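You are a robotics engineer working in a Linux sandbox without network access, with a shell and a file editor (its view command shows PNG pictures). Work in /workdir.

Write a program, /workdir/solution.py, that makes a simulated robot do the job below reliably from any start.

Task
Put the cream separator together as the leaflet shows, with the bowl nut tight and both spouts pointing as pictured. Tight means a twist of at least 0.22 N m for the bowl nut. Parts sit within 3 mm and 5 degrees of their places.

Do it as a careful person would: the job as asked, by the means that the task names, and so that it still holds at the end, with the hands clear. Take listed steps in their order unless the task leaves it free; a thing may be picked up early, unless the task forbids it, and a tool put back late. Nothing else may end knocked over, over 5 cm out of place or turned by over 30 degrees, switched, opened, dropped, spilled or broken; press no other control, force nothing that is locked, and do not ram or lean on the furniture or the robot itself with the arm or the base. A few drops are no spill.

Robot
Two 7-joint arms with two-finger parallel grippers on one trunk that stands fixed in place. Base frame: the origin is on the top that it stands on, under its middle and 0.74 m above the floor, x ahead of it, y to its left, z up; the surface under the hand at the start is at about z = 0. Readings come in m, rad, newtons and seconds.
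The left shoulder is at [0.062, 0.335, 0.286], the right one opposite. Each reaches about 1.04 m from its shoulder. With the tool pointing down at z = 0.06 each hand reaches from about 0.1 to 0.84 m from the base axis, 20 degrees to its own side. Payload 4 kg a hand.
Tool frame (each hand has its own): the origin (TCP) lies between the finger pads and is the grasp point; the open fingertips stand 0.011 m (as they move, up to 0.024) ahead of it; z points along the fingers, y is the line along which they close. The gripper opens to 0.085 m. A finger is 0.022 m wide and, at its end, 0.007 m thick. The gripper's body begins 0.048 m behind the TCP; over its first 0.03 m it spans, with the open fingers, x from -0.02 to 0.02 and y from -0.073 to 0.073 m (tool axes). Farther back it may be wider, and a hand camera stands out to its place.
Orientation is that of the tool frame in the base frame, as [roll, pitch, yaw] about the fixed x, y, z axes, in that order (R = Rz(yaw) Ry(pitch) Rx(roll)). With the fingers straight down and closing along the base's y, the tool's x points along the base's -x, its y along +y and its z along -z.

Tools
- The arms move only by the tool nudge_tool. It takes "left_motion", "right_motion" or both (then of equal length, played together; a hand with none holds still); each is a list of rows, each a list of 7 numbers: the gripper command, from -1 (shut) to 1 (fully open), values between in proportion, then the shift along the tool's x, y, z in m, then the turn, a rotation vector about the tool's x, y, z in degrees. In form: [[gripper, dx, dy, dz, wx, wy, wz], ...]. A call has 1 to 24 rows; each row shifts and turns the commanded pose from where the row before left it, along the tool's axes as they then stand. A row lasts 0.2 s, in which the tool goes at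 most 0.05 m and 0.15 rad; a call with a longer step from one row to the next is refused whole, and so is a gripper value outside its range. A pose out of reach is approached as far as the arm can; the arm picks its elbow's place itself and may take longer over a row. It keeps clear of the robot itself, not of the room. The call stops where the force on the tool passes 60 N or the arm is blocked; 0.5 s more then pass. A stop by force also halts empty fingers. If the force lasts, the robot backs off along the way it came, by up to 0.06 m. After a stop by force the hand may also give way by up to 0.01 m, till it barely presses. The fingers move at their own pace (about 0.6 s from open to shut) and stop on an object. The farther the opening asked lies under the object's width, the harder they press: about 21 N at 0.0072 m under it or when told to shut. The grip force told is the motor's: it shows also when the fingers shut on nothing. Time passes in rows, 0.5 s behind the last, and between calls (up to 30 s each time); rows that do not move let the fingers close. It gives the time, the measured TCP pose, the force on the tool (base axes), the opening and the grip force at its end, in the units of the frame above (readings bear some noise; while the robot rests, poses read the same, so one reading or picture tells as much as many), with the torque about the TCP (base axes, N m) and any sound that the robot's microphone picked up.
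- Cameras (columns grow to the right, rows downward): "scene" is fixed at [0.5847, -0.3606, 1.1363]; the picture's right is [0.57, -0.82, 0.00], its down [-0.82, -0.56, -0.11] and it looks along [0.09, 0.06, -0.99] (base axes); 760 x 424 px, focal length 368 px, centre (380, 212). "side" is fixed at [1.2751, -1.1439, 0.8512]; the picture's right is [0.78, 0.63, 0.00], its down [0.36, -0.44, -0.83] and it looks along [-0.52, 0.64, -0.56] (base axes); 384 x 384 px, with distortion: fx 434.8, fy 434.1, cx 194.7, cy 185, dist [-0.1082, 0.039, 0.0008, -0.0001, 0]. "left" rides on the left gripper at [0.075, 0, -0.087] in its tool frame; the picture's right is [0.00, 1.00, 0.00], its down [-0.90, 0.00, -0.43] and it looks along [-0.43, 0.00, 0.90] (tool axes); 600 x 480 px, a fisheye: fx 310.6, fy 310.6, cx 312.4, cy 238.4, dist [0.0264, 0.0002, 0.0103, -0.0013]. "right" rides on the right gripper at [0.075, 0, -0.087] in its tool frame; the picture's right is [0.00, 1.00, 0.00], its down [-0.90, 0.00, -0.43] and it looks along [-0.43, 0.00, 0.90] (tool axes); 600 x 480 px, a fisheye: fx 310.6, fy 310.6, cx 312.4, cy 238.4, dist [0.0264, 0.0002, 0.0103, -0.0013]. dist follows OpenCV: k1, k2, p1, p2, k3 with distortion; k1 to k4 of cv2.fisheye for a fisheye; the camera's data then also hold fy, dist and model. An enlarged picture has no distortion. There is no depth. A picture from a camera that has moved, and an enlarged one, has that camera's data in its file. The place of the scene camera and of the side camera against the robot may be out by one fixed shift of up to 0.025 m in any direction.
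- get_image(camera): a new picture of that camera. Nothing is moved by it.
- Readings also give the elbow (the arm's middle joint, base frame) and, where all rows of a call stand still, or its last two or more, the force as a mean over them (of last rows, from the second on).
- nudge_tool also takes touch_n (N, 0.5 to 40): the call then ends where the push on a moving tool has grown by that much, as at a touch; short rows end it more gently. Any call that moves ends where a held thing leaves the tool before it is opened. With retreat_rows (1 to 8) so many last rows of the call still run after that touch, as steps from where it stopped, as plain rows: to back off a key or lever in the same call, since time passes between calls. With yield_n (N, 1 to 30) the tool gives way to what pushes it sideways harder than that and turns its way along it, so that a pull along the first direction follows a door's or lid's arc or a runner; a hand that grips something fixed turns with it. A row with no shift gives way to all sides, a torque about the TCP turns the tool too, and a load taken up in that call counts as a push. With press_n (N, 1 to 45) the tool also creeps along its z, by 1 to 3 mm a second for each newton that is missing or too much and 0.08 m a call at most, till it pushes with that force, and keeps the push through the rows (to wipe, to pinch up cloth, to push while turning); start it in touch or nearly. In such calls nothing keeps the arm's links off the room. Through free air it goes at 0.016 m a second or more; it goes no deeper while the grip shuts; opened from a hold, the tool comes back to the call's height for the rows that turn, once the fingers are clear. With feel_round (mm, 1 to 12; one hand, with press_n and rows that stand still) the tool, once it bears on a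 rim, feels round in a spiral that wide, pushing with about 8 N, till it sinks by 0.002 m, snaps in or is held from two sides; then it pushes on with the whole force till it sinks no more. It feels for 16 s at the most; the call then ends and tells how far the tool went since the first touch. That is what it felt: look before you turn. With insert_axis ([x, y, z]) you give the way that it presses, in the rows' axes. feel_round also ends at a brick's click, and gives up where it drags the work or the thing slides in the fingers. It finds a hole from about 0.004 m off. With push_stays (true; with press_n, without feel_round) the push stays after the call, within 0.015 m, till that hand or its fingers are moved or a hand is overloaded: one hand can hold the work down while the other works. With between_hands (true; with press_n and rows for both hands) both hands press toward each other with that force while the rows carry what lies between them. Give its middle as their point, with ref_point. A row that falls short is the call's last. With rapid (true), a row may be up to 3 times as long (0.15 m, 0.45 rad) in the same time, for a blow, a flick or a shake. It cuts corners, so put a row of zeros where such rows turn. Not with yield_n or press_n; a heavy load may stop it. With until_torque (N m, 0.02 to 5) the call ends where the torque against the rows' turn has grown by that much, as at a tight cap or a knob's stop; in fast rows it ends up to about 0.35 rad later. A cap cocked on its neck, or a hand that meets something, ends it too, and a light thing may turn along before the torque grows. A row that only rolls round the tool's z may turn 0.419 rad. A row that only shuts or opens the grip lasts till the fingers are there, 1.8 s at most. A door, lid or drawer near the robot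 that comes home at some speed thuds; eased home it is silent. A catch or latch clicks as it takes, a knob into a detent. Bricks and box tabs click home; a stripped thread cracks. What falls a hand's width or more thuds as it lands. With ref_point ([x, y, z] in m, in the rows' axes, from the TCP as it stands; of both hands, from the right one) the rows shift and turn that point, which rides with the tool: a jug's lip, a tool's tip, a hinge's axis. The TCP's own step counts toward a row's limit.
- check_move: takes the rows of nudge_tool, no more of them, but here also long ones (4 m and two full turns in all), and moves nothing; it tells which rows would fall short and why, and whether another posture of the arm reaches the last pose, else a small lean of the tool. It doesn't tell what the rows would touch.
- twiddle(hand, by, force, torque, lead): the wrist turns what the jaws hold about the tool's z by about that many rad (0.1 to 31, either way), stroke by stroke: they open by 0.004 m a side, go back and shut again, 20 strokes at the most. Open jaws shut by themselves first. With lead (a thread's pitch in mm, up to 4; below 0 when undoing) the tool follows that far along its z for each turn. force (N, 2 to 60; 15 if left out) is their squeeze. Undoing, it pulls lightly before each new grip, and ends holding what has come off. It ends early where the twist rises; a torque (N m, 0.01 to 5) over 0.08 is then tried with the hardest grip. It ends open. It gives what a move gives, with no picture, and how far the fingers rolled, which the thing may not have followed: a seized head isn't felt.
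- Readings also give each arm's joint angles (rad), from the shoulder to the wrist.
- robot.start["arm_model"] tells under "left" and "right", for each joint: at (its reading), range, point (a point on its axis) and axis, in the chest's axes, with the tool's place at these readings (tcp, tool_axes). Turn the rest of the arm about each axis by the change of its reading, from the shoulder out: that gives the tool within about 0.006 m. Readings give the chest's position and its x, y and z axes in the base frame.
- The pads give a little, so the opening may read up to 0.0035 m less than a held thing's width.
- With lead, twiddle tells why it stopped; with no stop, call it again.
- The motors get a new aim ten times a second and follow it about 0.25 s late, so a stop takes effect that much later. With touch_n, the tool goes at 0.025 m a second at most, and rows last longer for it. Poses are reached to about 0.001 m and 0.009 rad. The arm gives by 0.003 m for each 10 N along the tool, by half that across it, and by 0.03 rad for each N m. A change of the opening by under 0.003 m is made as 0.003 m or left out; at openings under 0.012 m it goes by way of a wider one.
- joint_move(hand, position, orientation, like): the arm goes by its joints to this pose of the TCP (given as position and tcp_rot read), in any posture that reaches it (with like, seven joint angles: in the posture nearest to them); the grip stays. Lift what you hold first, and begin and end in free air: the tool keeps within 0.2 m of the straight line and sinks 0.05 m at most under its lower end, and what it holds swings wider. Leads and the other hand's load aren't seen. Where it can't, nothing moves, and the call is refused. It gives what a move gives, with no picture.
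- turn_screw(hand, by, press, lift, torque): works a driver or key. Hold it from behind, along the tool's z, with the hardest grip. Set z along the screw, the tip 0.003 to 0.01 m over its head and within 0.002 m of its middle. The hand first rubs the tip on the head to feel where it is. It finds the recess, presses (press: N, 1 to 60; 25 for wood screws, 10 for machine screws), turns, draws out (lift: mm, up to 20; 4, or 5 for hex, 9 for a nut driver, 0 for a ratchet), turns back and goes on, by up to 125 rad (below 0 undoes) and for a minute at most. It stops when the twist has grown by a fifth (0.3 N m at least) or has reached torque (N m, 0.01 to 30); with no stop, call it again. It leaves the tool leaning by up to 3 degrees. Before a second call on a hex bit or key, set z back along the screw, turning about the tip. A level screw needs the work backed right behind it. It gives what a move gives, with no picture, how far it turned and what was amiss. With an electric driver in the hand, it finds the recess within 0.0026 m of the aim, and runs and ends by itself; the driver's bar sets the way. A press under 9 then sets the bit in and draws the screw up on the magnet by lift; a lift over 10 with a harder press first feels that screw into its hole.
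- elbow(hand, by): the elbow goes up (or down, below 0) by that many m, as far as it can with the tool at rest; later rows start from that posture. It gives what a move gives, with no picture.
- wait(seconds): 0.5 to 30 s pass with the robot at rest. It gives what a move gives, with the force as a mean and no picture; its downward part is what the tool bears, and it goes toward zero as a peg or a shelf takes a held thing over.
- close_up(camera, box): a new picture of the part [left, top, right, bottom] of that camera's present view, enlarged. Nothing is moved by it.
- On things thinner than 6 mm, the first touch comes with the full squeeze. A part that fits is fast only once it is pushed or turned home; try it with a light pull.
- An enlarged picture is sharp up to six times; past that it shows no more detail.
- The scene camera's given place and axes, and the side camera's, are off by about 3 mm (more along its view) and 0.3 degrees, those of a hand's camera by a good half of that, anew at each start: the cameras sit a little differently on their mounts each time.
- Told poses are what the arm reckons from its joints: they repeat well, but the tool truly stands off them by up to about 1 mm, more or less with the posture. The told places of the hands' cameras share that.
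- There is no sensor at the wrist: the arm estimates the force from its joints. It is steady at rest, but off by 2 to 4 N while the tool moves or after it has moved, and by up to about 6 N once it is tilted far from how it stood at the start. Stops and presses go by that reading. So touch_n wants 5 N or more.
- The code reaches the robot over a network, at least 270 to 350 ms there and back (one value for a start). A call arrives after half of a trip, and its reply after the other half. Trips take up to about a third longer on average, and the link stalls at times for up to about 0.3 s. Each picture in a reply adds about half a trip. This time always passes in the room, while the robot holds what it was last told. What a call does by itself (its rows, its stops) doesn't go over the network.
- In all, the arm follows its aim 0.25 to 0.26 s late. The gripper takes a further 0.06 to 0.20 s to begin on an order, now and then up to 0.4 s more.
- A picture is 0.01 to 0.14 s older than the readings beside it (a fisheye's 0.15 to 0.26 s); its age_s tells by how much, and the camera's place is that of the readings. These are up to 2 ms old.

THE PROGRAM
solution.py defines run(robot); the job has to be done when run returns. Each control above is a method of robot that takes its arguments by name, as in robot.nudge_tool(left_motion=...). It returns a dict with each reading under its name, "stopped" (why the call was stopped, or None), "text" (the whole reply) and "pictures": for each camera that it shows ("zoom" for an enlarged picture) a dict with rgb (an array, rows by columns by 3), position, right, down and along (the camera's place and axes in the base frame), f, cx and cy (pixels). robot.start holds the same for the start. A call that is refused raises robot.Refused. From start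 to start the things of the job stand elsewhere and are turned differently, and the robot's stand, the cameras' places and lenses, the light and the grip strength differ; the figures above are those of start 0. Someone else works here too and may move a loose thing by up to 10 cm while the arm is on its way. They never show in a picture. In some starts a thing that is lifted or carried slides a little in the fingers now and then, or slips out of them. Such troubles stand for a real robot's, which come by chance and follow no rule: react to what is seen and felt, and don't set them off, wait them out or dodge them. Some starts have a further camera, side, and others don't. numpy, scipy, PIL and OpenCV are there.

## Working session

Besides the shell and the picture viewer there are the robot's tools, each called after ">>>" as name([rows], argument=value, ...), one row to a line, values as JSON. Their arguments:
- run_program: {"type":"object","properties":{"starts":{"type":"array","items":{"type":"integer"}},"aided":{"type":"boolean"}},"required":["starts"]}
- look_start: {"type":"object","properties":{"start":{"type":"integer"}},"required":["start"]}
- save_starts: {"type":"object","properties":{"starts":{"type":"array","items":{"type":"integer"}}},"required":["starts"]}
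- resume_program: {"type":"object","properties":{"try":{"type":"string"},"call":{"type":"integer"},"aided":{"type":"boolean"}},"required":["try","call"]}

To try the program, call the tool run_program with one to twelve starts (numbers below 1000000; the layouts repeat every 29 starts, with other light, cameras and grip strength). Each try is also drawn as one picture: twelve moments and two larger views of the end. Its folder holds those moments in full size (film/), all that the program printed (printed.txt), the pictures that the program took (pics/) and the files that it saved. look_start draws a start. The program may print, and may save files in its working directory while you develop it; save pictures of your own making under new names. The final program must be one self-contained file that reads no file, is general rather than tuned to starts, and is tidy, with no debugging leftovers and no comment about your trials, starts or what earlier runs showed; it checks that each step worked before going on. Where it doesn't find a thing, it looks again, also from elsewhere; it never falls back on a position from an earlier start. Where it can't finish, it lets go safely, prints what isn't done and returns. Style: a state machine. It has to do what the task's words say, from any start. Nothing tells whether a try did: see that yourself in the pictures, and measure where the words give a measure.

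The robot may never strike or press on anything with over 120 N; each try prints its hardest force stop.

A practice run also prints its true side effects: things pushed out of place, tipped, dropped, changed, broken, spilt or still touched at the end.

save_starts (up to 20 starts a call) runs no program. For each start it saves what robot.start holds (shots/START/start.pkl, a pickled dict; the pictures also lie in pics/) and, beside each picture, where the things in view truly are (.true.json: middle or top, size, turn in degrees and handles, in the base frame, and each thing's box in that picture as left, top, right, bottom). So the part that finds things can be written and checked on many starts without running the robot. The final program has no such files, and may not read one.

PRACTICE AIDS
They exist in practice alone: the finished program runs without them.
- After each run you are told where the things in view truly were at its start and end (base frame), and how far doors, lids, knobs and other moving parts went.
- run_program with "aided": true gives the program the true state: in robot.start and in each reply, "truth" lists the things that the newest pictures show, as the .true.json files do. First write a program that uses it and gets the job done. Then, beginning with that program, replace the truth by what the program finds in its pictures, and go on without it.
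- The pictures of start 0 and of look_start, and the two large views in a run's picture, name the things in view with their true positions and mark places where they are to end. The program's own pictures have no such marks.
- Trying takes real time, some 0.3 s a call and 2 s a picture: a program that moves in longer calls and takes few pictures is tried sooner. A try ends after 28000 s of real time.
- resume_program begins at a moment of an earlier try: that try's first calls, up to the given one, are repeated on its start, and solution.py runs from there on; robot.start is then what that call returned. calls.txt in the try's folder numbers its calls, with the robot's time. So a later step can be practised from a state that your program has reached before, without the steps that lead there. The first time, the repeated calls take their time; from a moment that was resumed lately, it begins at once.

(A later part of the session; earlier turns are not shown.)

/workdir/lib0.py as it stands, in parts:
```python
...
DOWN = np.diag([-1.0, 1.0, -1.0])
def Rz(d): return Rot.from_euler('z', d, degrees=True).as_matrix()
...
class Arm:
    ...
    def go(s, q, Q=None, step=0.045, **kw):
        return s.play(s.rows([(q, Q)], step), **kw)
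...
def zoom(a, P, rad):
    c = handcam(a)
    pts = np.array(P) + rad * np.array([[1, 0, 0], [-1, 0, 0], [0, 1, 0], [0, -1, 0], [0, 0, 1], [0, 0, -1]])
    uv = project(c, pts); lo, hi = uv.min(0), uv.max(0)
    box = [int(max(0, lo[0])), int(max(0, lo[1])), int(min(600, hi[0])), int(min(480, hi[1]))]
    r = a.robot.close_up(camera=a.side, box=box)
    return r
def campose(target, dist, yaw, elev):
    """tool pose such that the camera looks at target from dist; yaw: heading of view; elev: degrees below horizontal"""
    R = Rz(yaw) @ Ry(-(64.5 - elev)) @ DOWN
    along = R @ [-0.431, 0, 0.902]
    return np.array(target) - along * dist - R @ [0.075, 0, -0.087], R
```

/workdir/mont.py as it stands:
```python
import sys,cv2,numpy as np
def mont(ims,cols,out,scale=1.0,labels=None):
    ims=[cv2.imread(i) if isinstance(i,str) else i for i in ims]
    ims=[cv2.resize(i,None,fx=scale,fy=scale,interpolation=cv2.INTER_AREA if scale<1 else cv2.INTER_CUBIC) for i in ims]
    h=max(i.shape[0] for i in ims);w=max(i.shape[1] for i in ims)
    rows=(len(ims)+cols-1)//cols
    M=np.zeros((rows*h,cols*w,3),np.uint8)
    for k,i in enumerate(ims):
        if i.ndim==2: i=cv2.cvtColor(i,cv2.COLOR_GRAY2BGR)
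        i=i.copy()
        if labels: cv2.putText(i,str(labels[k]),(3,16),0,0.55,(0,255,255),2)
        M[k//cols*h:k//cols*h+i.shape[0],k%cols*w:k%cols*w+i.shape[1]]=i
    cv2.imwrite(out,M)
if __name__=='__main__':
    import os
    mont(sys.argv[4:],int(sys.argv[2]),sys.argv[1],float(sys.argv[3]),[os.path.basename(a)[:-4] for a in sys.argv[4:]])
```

>>> run_program(starts=[1], aided=true)

```text
start 1: the program ran to its end; ended at 15 s after 16 calls; force stops 0; side effects: none; picture: runs/006_start1/film.png
truly, at the start (base frame, m): separator stand middle [0.5, -0.19, 0.048], turned 90.0 degrees; bowl bottom middle [0.48, -0.402, 0.054], turned 86.0 degrees; bowl gasket middle [0.654, -0.335, 0.024], turned 86.0 degrees; milk distributor middle [0.475, -0.48, 0.032], turned 86.0 degrees; cone disc middle [0.555, -0.563, 0.029], turned 86.0 degrees; cone disc middle [0.55, -0.641, 0.029], turned 86.0 degrees; cone disc middle [0.56, -0.485, 0.029], turned 86.0 degrees; cone disc middle [0.635, -0.646, 0.029], turned 86.0 degrees; cone disc middle [0.64, -0.568, 0.029], turned 86.0 degrees; cone disc middle [0.645, -0.491, 0.029], turned 86.0 degrees; copper top disc middle [0.565, -0.407, 0.035], turned 86.0 degrees; bowl hood middle [0.47, -0.558, 0.039], turned 86.0 degrees; skim milk spout middle [0.619, 0.003, 0.033], turned 143.0 degrees; cream spout middle [0.623, 0.168, 0.04], turned -90.0 degrees; float chamber middle [0.443, -0.029, 0.028], turned 95.0 degrees; milk float middle [0.649, -0.413, 0.022], turned 86.0 degrees
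truly, at the end (base frame, m): separator stand middle [0.5, -0.19, 0.048], turned 90.0 degrees; bowl bottom middle [0.48, -0.402, 0.054], turned 86.0 degrees; bowl gasket middle [0.654, -0.335, 0.024], turned 86.0 degrees; milk distributor middle [0.475, -0.48, 0.032], turned 86.0 degrees; cone disc middle [0.555, -0.563, 0.029], turned 86.0 degrees; cone disc middle [0.55, -0.641, 0.029], turned 86.0 degrees; cone disc middle [0.56, -0.485, 0.029], turned 86.0 degrees; cone disc middle [0.635, -0.646, 0.029], turned 86.0 degrees; cone disc middle [0.64, -0.568, 0.029], turned 86.0 degrees; cone disc middle [0.645, -0.491, 0.029], turned 86.0 degrees; copper top disc middle [0.565, -0.407, 0.035], turned 86.0 degrees; bowl hood middle [0.47, -0.558, 0.039], turned 86.0 degrees; skim milk spout middle [0.619, 0.003, 0.033], turned 143.0 degrees; cream spout middle [0.623, 0.168, 0.04], turned -90.0 degrees; float chamber middle [0.443, -0.029, 0.028], turned 95.0 degrees; milk float middle [0.649, -0.413, 0.022], turned 86.0 degrees
time: 2.9
left_position: [0.5426, -0.0295, 0.2897]
left_tcp_rot: [3.142, 0.0, 3.14]
left_ft_force: [0.1, 0.0, 0.3]
left_wrist_torque: [-0.02, 0.01, 0.0]
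left_width: 0.0851
left_grip_force: 0.0
left_joint angles: [0.546, 0.766, -0.251, 0.794, 0.173, 1.595, 2.419]
left_elbow: [0.3109, 0.1842, 0.59]
right_position: [0.4196, -0.4697, 0.331]
right_tcp_rot: [-3.14, -0.518, -3.142]
right_ft_force: [1.5, -1.9, 0.5]
right_wrist_torque: [0.22, 0.23, -0.26]
right_width: 0.0851
right_grip_force: 0.1
right_joint angles: [0.232, 0.684, 1.021, 1.187, -0.227, 1.95, -2.398]
right_elbow: [0.325, -0.276, 0.6082]
right joints allow a turn about the tool's z of: [0.873, -6.283]
chest position: [-0.0001, -0.0, 0.2858]
chest axes: [[1.0, 0.0, 0.0], [0.0, 1.0, 0.0], [0.0, 0.0, 1.0]]
time: 4.4
left_position: [0.5426, -0.0296, 0.2898]
left_tcp_rot: [3.142, 0.002, 3.14]
left_ft_force: [0.1, -0.1, 0.4]
left_wrist_torque: [0.02, 0.01, 0.01]
left_width: 0.0851
left_grip_force: 0.0
left_joint angles: [0.546, 0.766, -0.251, 0.794, 0.173, 1.595, 2.419]
left_elbow: [0.3109, 0.1842, 0.59]
right_position: [0.5001, -0.4701, 0.2689]
right_tcp_rot: [-3.138, -0.529, 3.14]
right_ft_force: [0.7, -1.1, -0.4]
right_wrist_torque: [0.04, 0.18, -0.1]
right_width: 0.0851
right_grip_force: 0.1
right_joint angles: [0.122, 0.906, 0.951, 0.937, -0.377, 1.997, -2.478]
right_elbow: [0.3931, -0.2969, 0.541]
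right joints allow a turn about the tool's z of: [0.698, -6.283]
chest position: [-0.0001, -0.0, 0.2858]
chest axes: [[1.0, 0.0, 0.0], [0.0, 1.0, 0.0], [0.0, 0.0, 1.0]]
```

```bash
cd /workdir; ls runs/006_start1/pics; python3 mont.py v/a.png 3 1 runs/006_start1/pics/*zoom.png
```

```text
000_left.json
000_left.png
000_right.json
000_right.png
000_scene.json
000_scene.png
000_side.json
000_side.png
004_right.json
004_right.png
008_scene.json
008_scene.png
009_zoom.json
009_zoom.png
010_zoom.json
010_zoom.png
011_zoom.json
011_zoom.png
012_zoom.json
012_zoom.png
013_zoom.json
013_zoom.png
014_zoom.json
014_zoom.png
015_zoom.json
015_zoom.png
016_zoom.json
016_zoom.png
017_zoom.json
017_zoom.png
```

View /workdir/v/a.png

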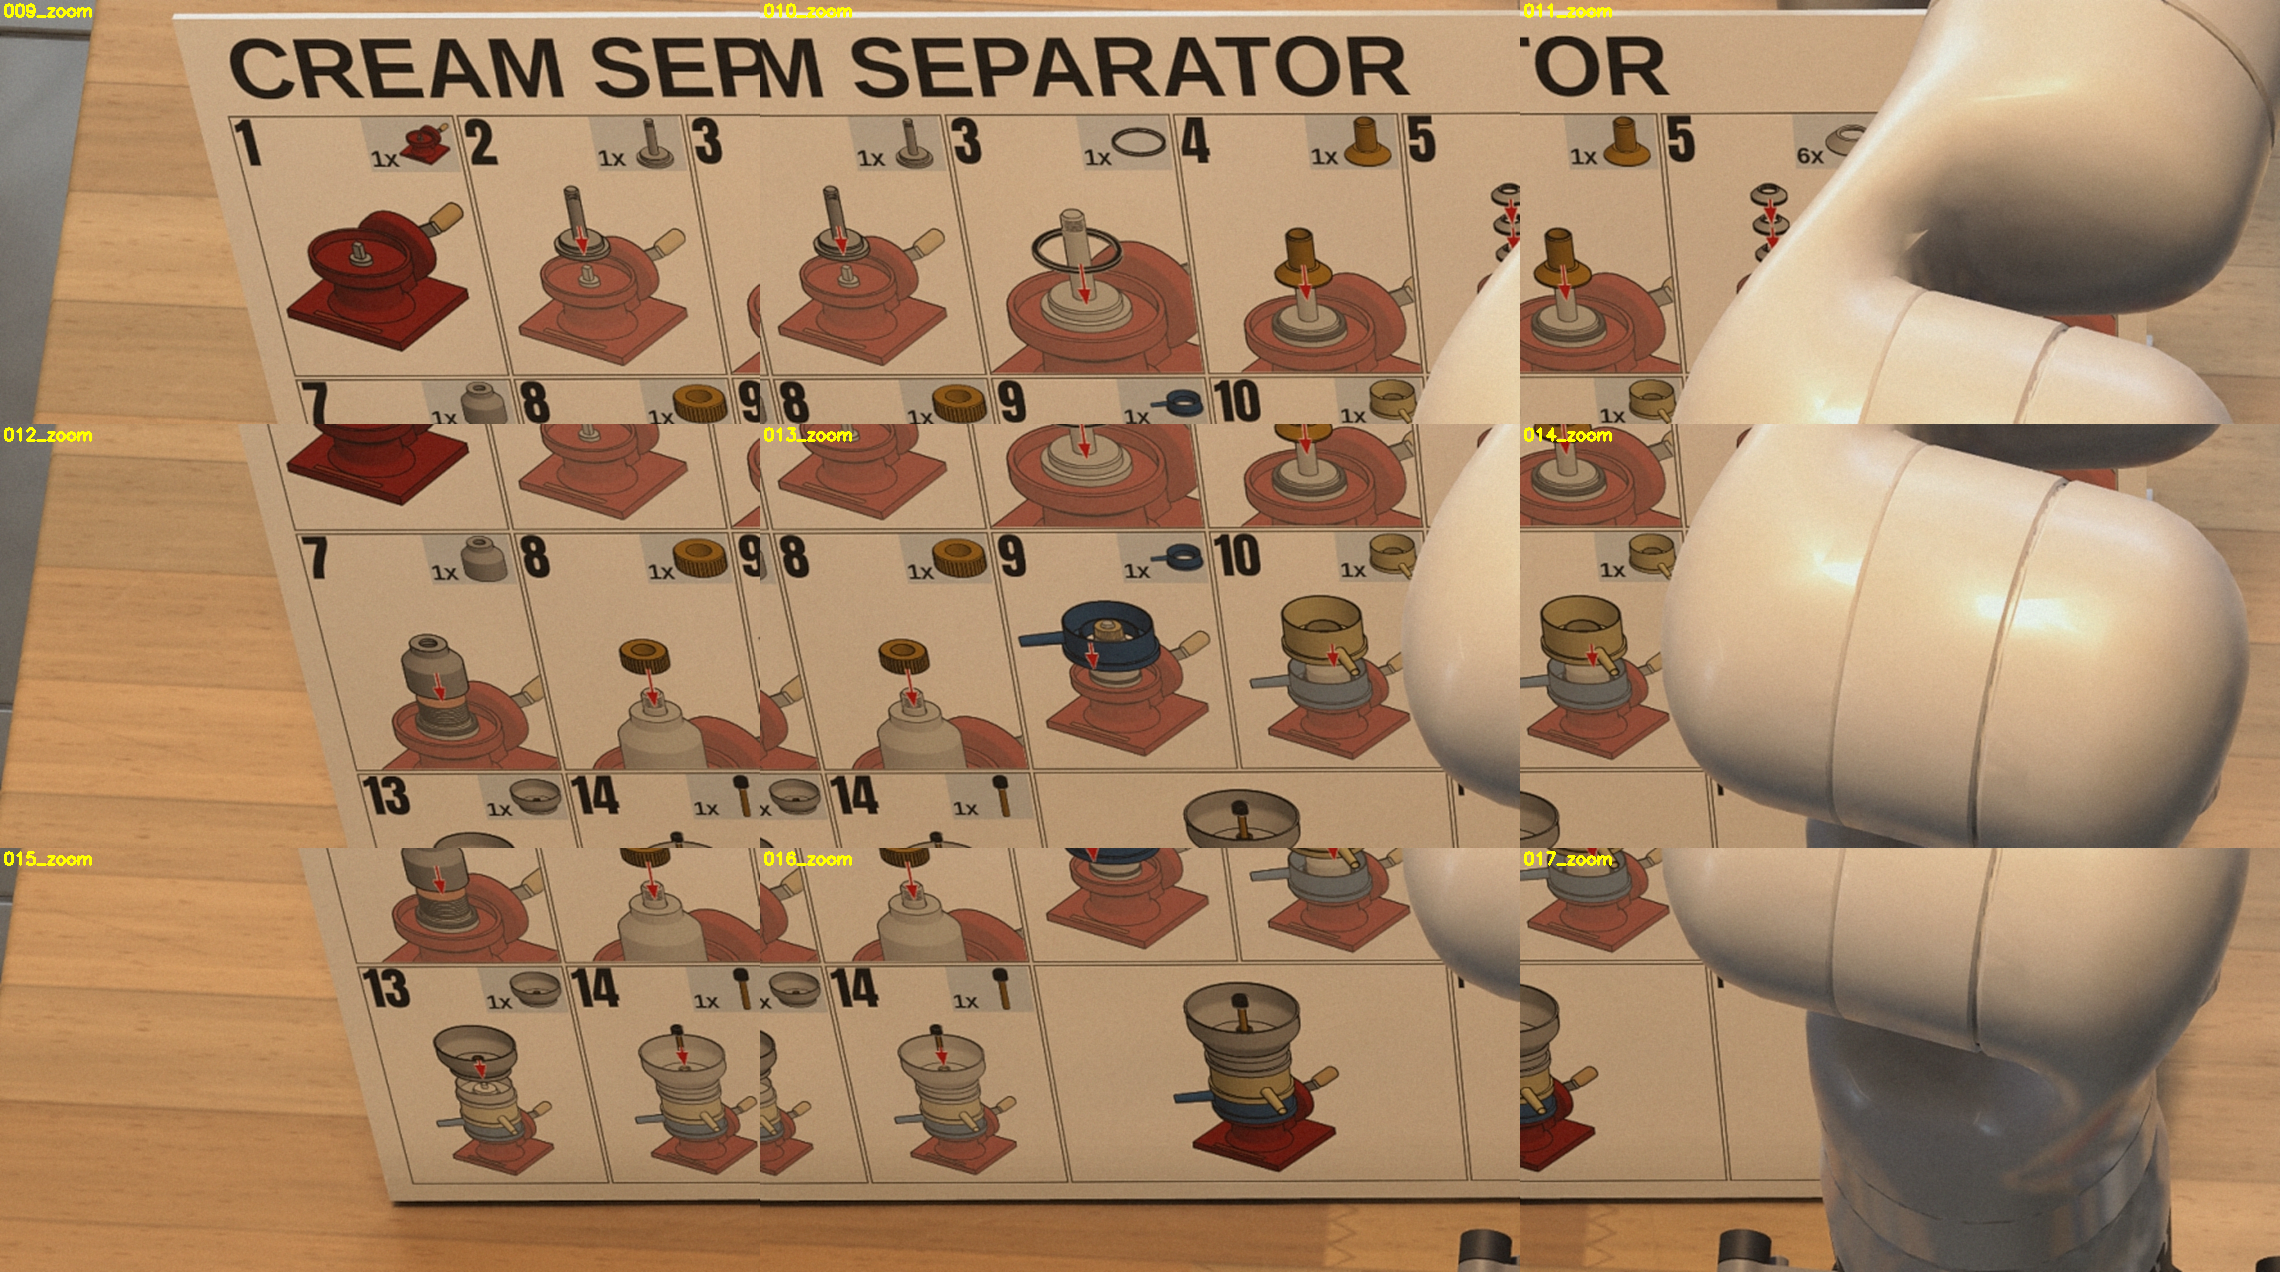

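```bash
cd /workdir; cat lib0.py > solution.py; cat >> solution.py <<'E'
def run(robot):
    a = Arm(robot, 'right', robot.start)
    l = Arm(robot, 'left', robot.start)
    print([(t['name'], t['centre'], t['size']) for t in robot.start['truth']])
    r = a.go([0.56, -0.45, 0.33], Rz(0) @ DOWN)
    # leaflet, right part
    a.go([0.55, -0.7, 0.36], DOWN)
    for y in (10, 45, 75):
        r = robot.close_up(camera='scene', box=[310, y, 390, y + 55])
    r = a.go([0.56, -0.45, 0.3], Rz(90) @ DOWN)
    r = a.go([0.56, -0.45, 0.25], Rz(180) @ DOWN)
    T = dict(gasket=(0.654, -0.335, 0.02), flo=(0.649, -0.413, 0.02), disc=(0.645, -0.491, 0.025), nut=(0.57, -0.335, 0.02), copper=(0.565, -0.407, 0.03),
             bottom=(0.48, -0.402, 0.05), dist=(0.475, -0.48, 0.03), hood=(0.47, -0.558, 0.04), plug=(0.465, -0.636, 0.05))
    for n, P in T.items():
        p, R = campose(P, 0.2 if P[0] > 0.6 else 0.24, 180, 35 if P[0] < 0.6 else 45)
        a.go(p, R); print(n, a.p, p)
        r = zoom(a, P, 0.05)
        print([(t['name'], t['centre'], t['size']) for t in r['truth']])
    P = (0.53, -0.19, 0.075)
    p, R = campose(P, 0.22, 180, 35); a.go(p, R); zoom(a, P, 0.08);  zoom(a, P, 0.03)
    p, R = campose(P, 0.22, 180, 88); a.go(p, R); zoom(a, P, 0.1);  zoom(a, P, 0.03)
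    a.go([0.56, -0.45, 0.3], Rz(180) @ DOWN)
    for n, P in dict(blue=(0.619, 0.003, 0.033), cream=(0.623, 0.168, 0.04), chamber=(0.443, -0.029, 0.028), tank=(0.46, 0.18, 0.04)).items():
        for yaw, el in ((0, 88), (0, 35)):
            p, R = campose(P, 0.28, yaw, el)
            l.go(p, R); print(n, l.p, p)
            r = zoom(l, P, 0.095)
            print([(t['name'], t['centre'], t['size']) for t in r['truth']])
E
```

```text
(no output)
```

>>> run_program(starts=[1], aided=true)

```text
start 1: the program ran to its end; ended at 83 s after 48 calls; force stops 0; side effects: none; picture: runs/007_start1/film.png
truly, at the start (base frame, m): separator stand middle [0.5, -0.19, 0.048], turned 90.0 degrees; bowl bottom middle [0.48, -0.402, 0.054], turned 86.0 degrees; bowl gasket middle [0.654, -0.335, 0.024], turned 86.0 degrees; milk distributor middle [0.475, -0.48, 0.032], turned 86.0 degrees; cone disc middle [0.555, -0.563, 0.029], turned 86.0 degrees; cone disc middle [0.55, -0.641, 0.029], turned 86.0 degrees; cone disc middle [0.56, -0.485, 0.029], turned 86.0 degrees; cone disc middle [0.635, -0.646, 0.029], turned 86.0 degrees; cone disc middle [0.64, -0.568, 0.029], turned 86.0 degrees; cone disc middle [0.645, -0.491, 0.029], turned 86.0 degrees; copper top disc middle [0.565, -0.407, 0.035], turned 86.0 degrees; bowl hood middle [0.47, -0.558, 0.039], turned 86.0 degrees; skim milk spout middle [0.619, 0.003, 0.033], turned 143.0 degrees; cream spout middle [0.623, 0.168, 0.04], turned -90.0 degrees; float chamber middle [0.443, -0.029, 0.028], turned 95.0 degrees; milk float middle [0.649, -0.413, 0.022], turned 86.0 degrees
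truly, at the end (base frame, m): separator stand middle [0.5, -0.19, 0.048], turned 90.0 degrees; bowl bottom middle [0.48, -0.402, 0.054], turned 86.0 degrees; bowl gasket middle [0.654, -0.335, 0.024], turned 86.0 degrees; milk distributor middle [0.475, -0.48, 0.032], turned 86.0 degrees; cone disc middle [0.555, -0.563, 0.029], turned 86.0 degrees; cone disc middle [0.55, -0.641, 0.029], turned 86.0 degrees; cone disc middle [0.56, -0.485, 0.029], turned 86.0 degrees; cone disc middle [0.635, -0.646, 0.029], turned 86.0 degrees; cone disc middle [0.64, -0.568, 0.029], turned 86.0 degrees; cone disc middle [0.645, -0.491, 0.029], turned 86.0 degrees; copper top disc middle [0.565, -0.407, 0.035], turned 86.0 degrees; bowl hood middle [0.47, -0.558, 0.039], turned 86.0 degrees; skim milk spout middle [0.619, 0.003, 0.033], turned 143.0 degrees; cream spout middle [0.623, 0.168, 0.04], turned -90.0 degrees; float chamber middle [0.443, -0.029, 0.028], turned 95.0 degrees; milk float middle [0.649, -0.413, 0.022], turned 86.0 degrees
0.035], [0.049, 0.049, 0.024]), ('bowl hood', [0.47, -0.558, 0.039], [0.06, 0.06, 0.058]), ('skim milk spout', [0.619, 0.003, 0.033], [0.165, 0.116, 0.046]), ('cream spout', [0.623, 0.168, 0.04], [0.165, 0.116, 0.06]), ('float chamber', [0.443, -0.029, 0.028], [0.116, 0.116, 0.036]), ('milk float', [0.649, -0.413, 0.022], [0.044, 0.044, 0.023])]
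tank [0.4837 0.1781 0.2095] [0.48412559 0.18       0.21004332]
[('separator stand', [0.5, -0.19, 0.048], [0.136, 0.21, 0.096]), ('bowl bottom', [0.48, -0.402, 0.054], [0.062, 0.062, 0.087]), ('bowl gasket', [0.654, -0.335, 0.024], [0.061, 0.061, 0.004]), ('milk distributor', [0.475, -0.48, 0.032], [0.047, 0.047, 0.044]), ('cone disc', [0.555, -0.563, 0.029], [0.049, 0.049, 0.012]), ('cone disc', [0.55, -0.641, 0.029], [0.049, 0.049, 0.012]), ('cone disc', [0.56, -0.485, 0.029], [0.049, 0.049, 0.012]), ('cone disc', [0.635, -0.646, 0.029], [0.049, 0.049, 0.012]), ('cone disc', [0.64, -0.568, 0.029], [0.049, 0.049, 0.012]), ('cone disc', [0.645, -0.491, 0.029], [0.049, 0.049, 0.012]), ('copper top disc', [0.565, -0.407, 0.035], [0.049, 0.049, 0.024]), ('bowl hood', [0.47, -0.558, 0.039], [0.06, 0.06, 0.058]), ('skim milk spout', [0.619, 0.003, 0.033], [0.165, 0.116, 0.046]), ('cream spout', [0.623, 0.168, 0.04], [0.165, 0.116, 0.06]), ('float chamber', [0.443, -0.029, 0.028], [0.116, 0.116, 0.036]), ('milk float', [0.649, -0.413, 0.022], [0.044, 0.044, 0.023])]
tank [0.3396 0.1806 0.1613] [0.33871651 0.18       0.16160218]
[('separator stand', [0.5, -0.19, 0.048], [0.136, 0.21, 0.096]), ('bowl bottom', [0.48, -0.402, 0.054], [0.062, 0.062, 0.087]), ('bowl gasket', [0.654, -0.335, 0.024], [0.061, 0.061, 0.004]), ('milk distributor', [0.475, -0.48, 0.032], [0.047, 0.047, 0.044]), ('cone disc', [0.555, -0.563, 0.029], [0.049, 0.049, 0.012]), ('cone disc', [0.55, -0.641, 0.029], [0.049, 0.049, 0.012]), ('cone disc', [0.56, -0.485, 0.029], [0.049, 0.049, 0.012]), ('cone disc', [0.635, -0.646, 0.029], [0.049, 0.049, 0.012]), ('cone disc', [0.64, -0.568, 0.029], [0.049, 0.049, 0.012]), ('cone disc', [0.645, -0.491, 0.029], [0.049, 0.049, 0.012]), ('copper top disc', [0.565, -0.407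, 0.035], [0.049, 0.049, 0.024]), ('bowl hood', [0.47, -0.558, 0.039], [0.06, 0.06, 0.058]), ('skim milk spout', [0.619, 0.003, 0.033], [0.165, 0.116, 0.046]), ('cream spout', [0.623, 0.168, 0.04], [0.165, 0.116, 0.06]), ('float chamber', [0.443, -0.029, 0.028], [0.116, 0.116, 0.036]), ('milk float', [0.649, -0.413, 0.022], [0.044, 0.044, 0.023])]
```

```bash
cd /workdir; cut -c1-100 runs/007_start1/printed.txt | grep -v "^\[("; f=(runs/007_start1/pics/*zoom.png); echo ${#f[@]}; python3 mont.py v/a.png 3 0.8 ${f[@]:0:3}; python3 mont.py v/b.png 3 1 ${f[@]:3:9}; python3 mont.py v/c.png 4 0.8 ${f[@]:12:12}; python3 -c "
import json
for t in json.load(open('shots/1/pics/000_left.true.json'))['things']: print(t['name'],t['box'])"
```

```text
gasket [ 0.688  -0.3413  0.114 ] [ 0.69573515 -0.335       0.10430408]
flo [ 0.6879 -0.3651  0.1136] [ 0.69073515 -0.413       0.10430408]
disc [ 0.6864 -0.438   0.1099] [ 0.68673515 -0.491       0.10930408]
nut [ 0.6803 -0.4182  0.1111] [ 0.65851192 -0.335       0.11868913]
copper [ 0.6806 -0.4171  0.1114] [ 0.65351192 -0.407       0.12868913]
bottom [ 0.5679 -0.401   0.1444] [ 0.56851192 -0.402       0.14868913]
dist [ 0.5632 -0.48    0.1294] [ 0.56351192 -0.48        0.12868913]
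hood [ 0.5585 -0.5572  0.1379] [ 0.55851192 -0.558       0.13868913]
plug [ 0.5528 -0.636   0.1481] [ 0.55351192 -0.636       0.14868913]
blue [ 0.5916 -0.0133  0.247 ] [0.64312559 0.003      0.20304332]
blue [0.4971 0.0027 0.1547] [0.49771651 0.003      0.15460218]
cream [0.635  0.1543 0.2057] [0.64712559 0.168      0.21004332]
cream [0.5008 0.1681 0.1629] [0.50171651 0.168      0.16160218]
chamber [ 0.4674 -0.0288  0.1984] [ 0.46712559 -0.029       0.19804332]
chamber [ 0.3227 -0.0288  0.1493] [ 0.32171651 -0.029       0.14960218]
tank [0.4837 0.1781 0.2095] [0.48412559 0.18       0.21004332]
tank [0.3396 0.1806 0.1613] [0.33871651 0.18       0.16160218]
24
separator stand [113, 24, 250, 230]
bowl bottom [1, 111, 72, 169]
bowl gasket [89, 231, 123, 269]
milk distributor [-8, 122, 33, 163]
cone disc [-13, 180, 8, 210]
cone disc [-35, 181, -16, 210]
cone disc [13, 179, 35, 211]
cone disc [-21, 226, -5, 251]
cone disc [1, 227, 19, 253]
cone disc [27, 230, 47, 257]
copper top disc [38, 178, 69, 212]
bowl hood [-44, 120, 8, 173]
skim milk spout [279, 172, 385, 290]
cream spout [401, 183, 525, 287]
float chamber [257, 27, 367, 130]
milk float [59, 230, 83, 258]
```

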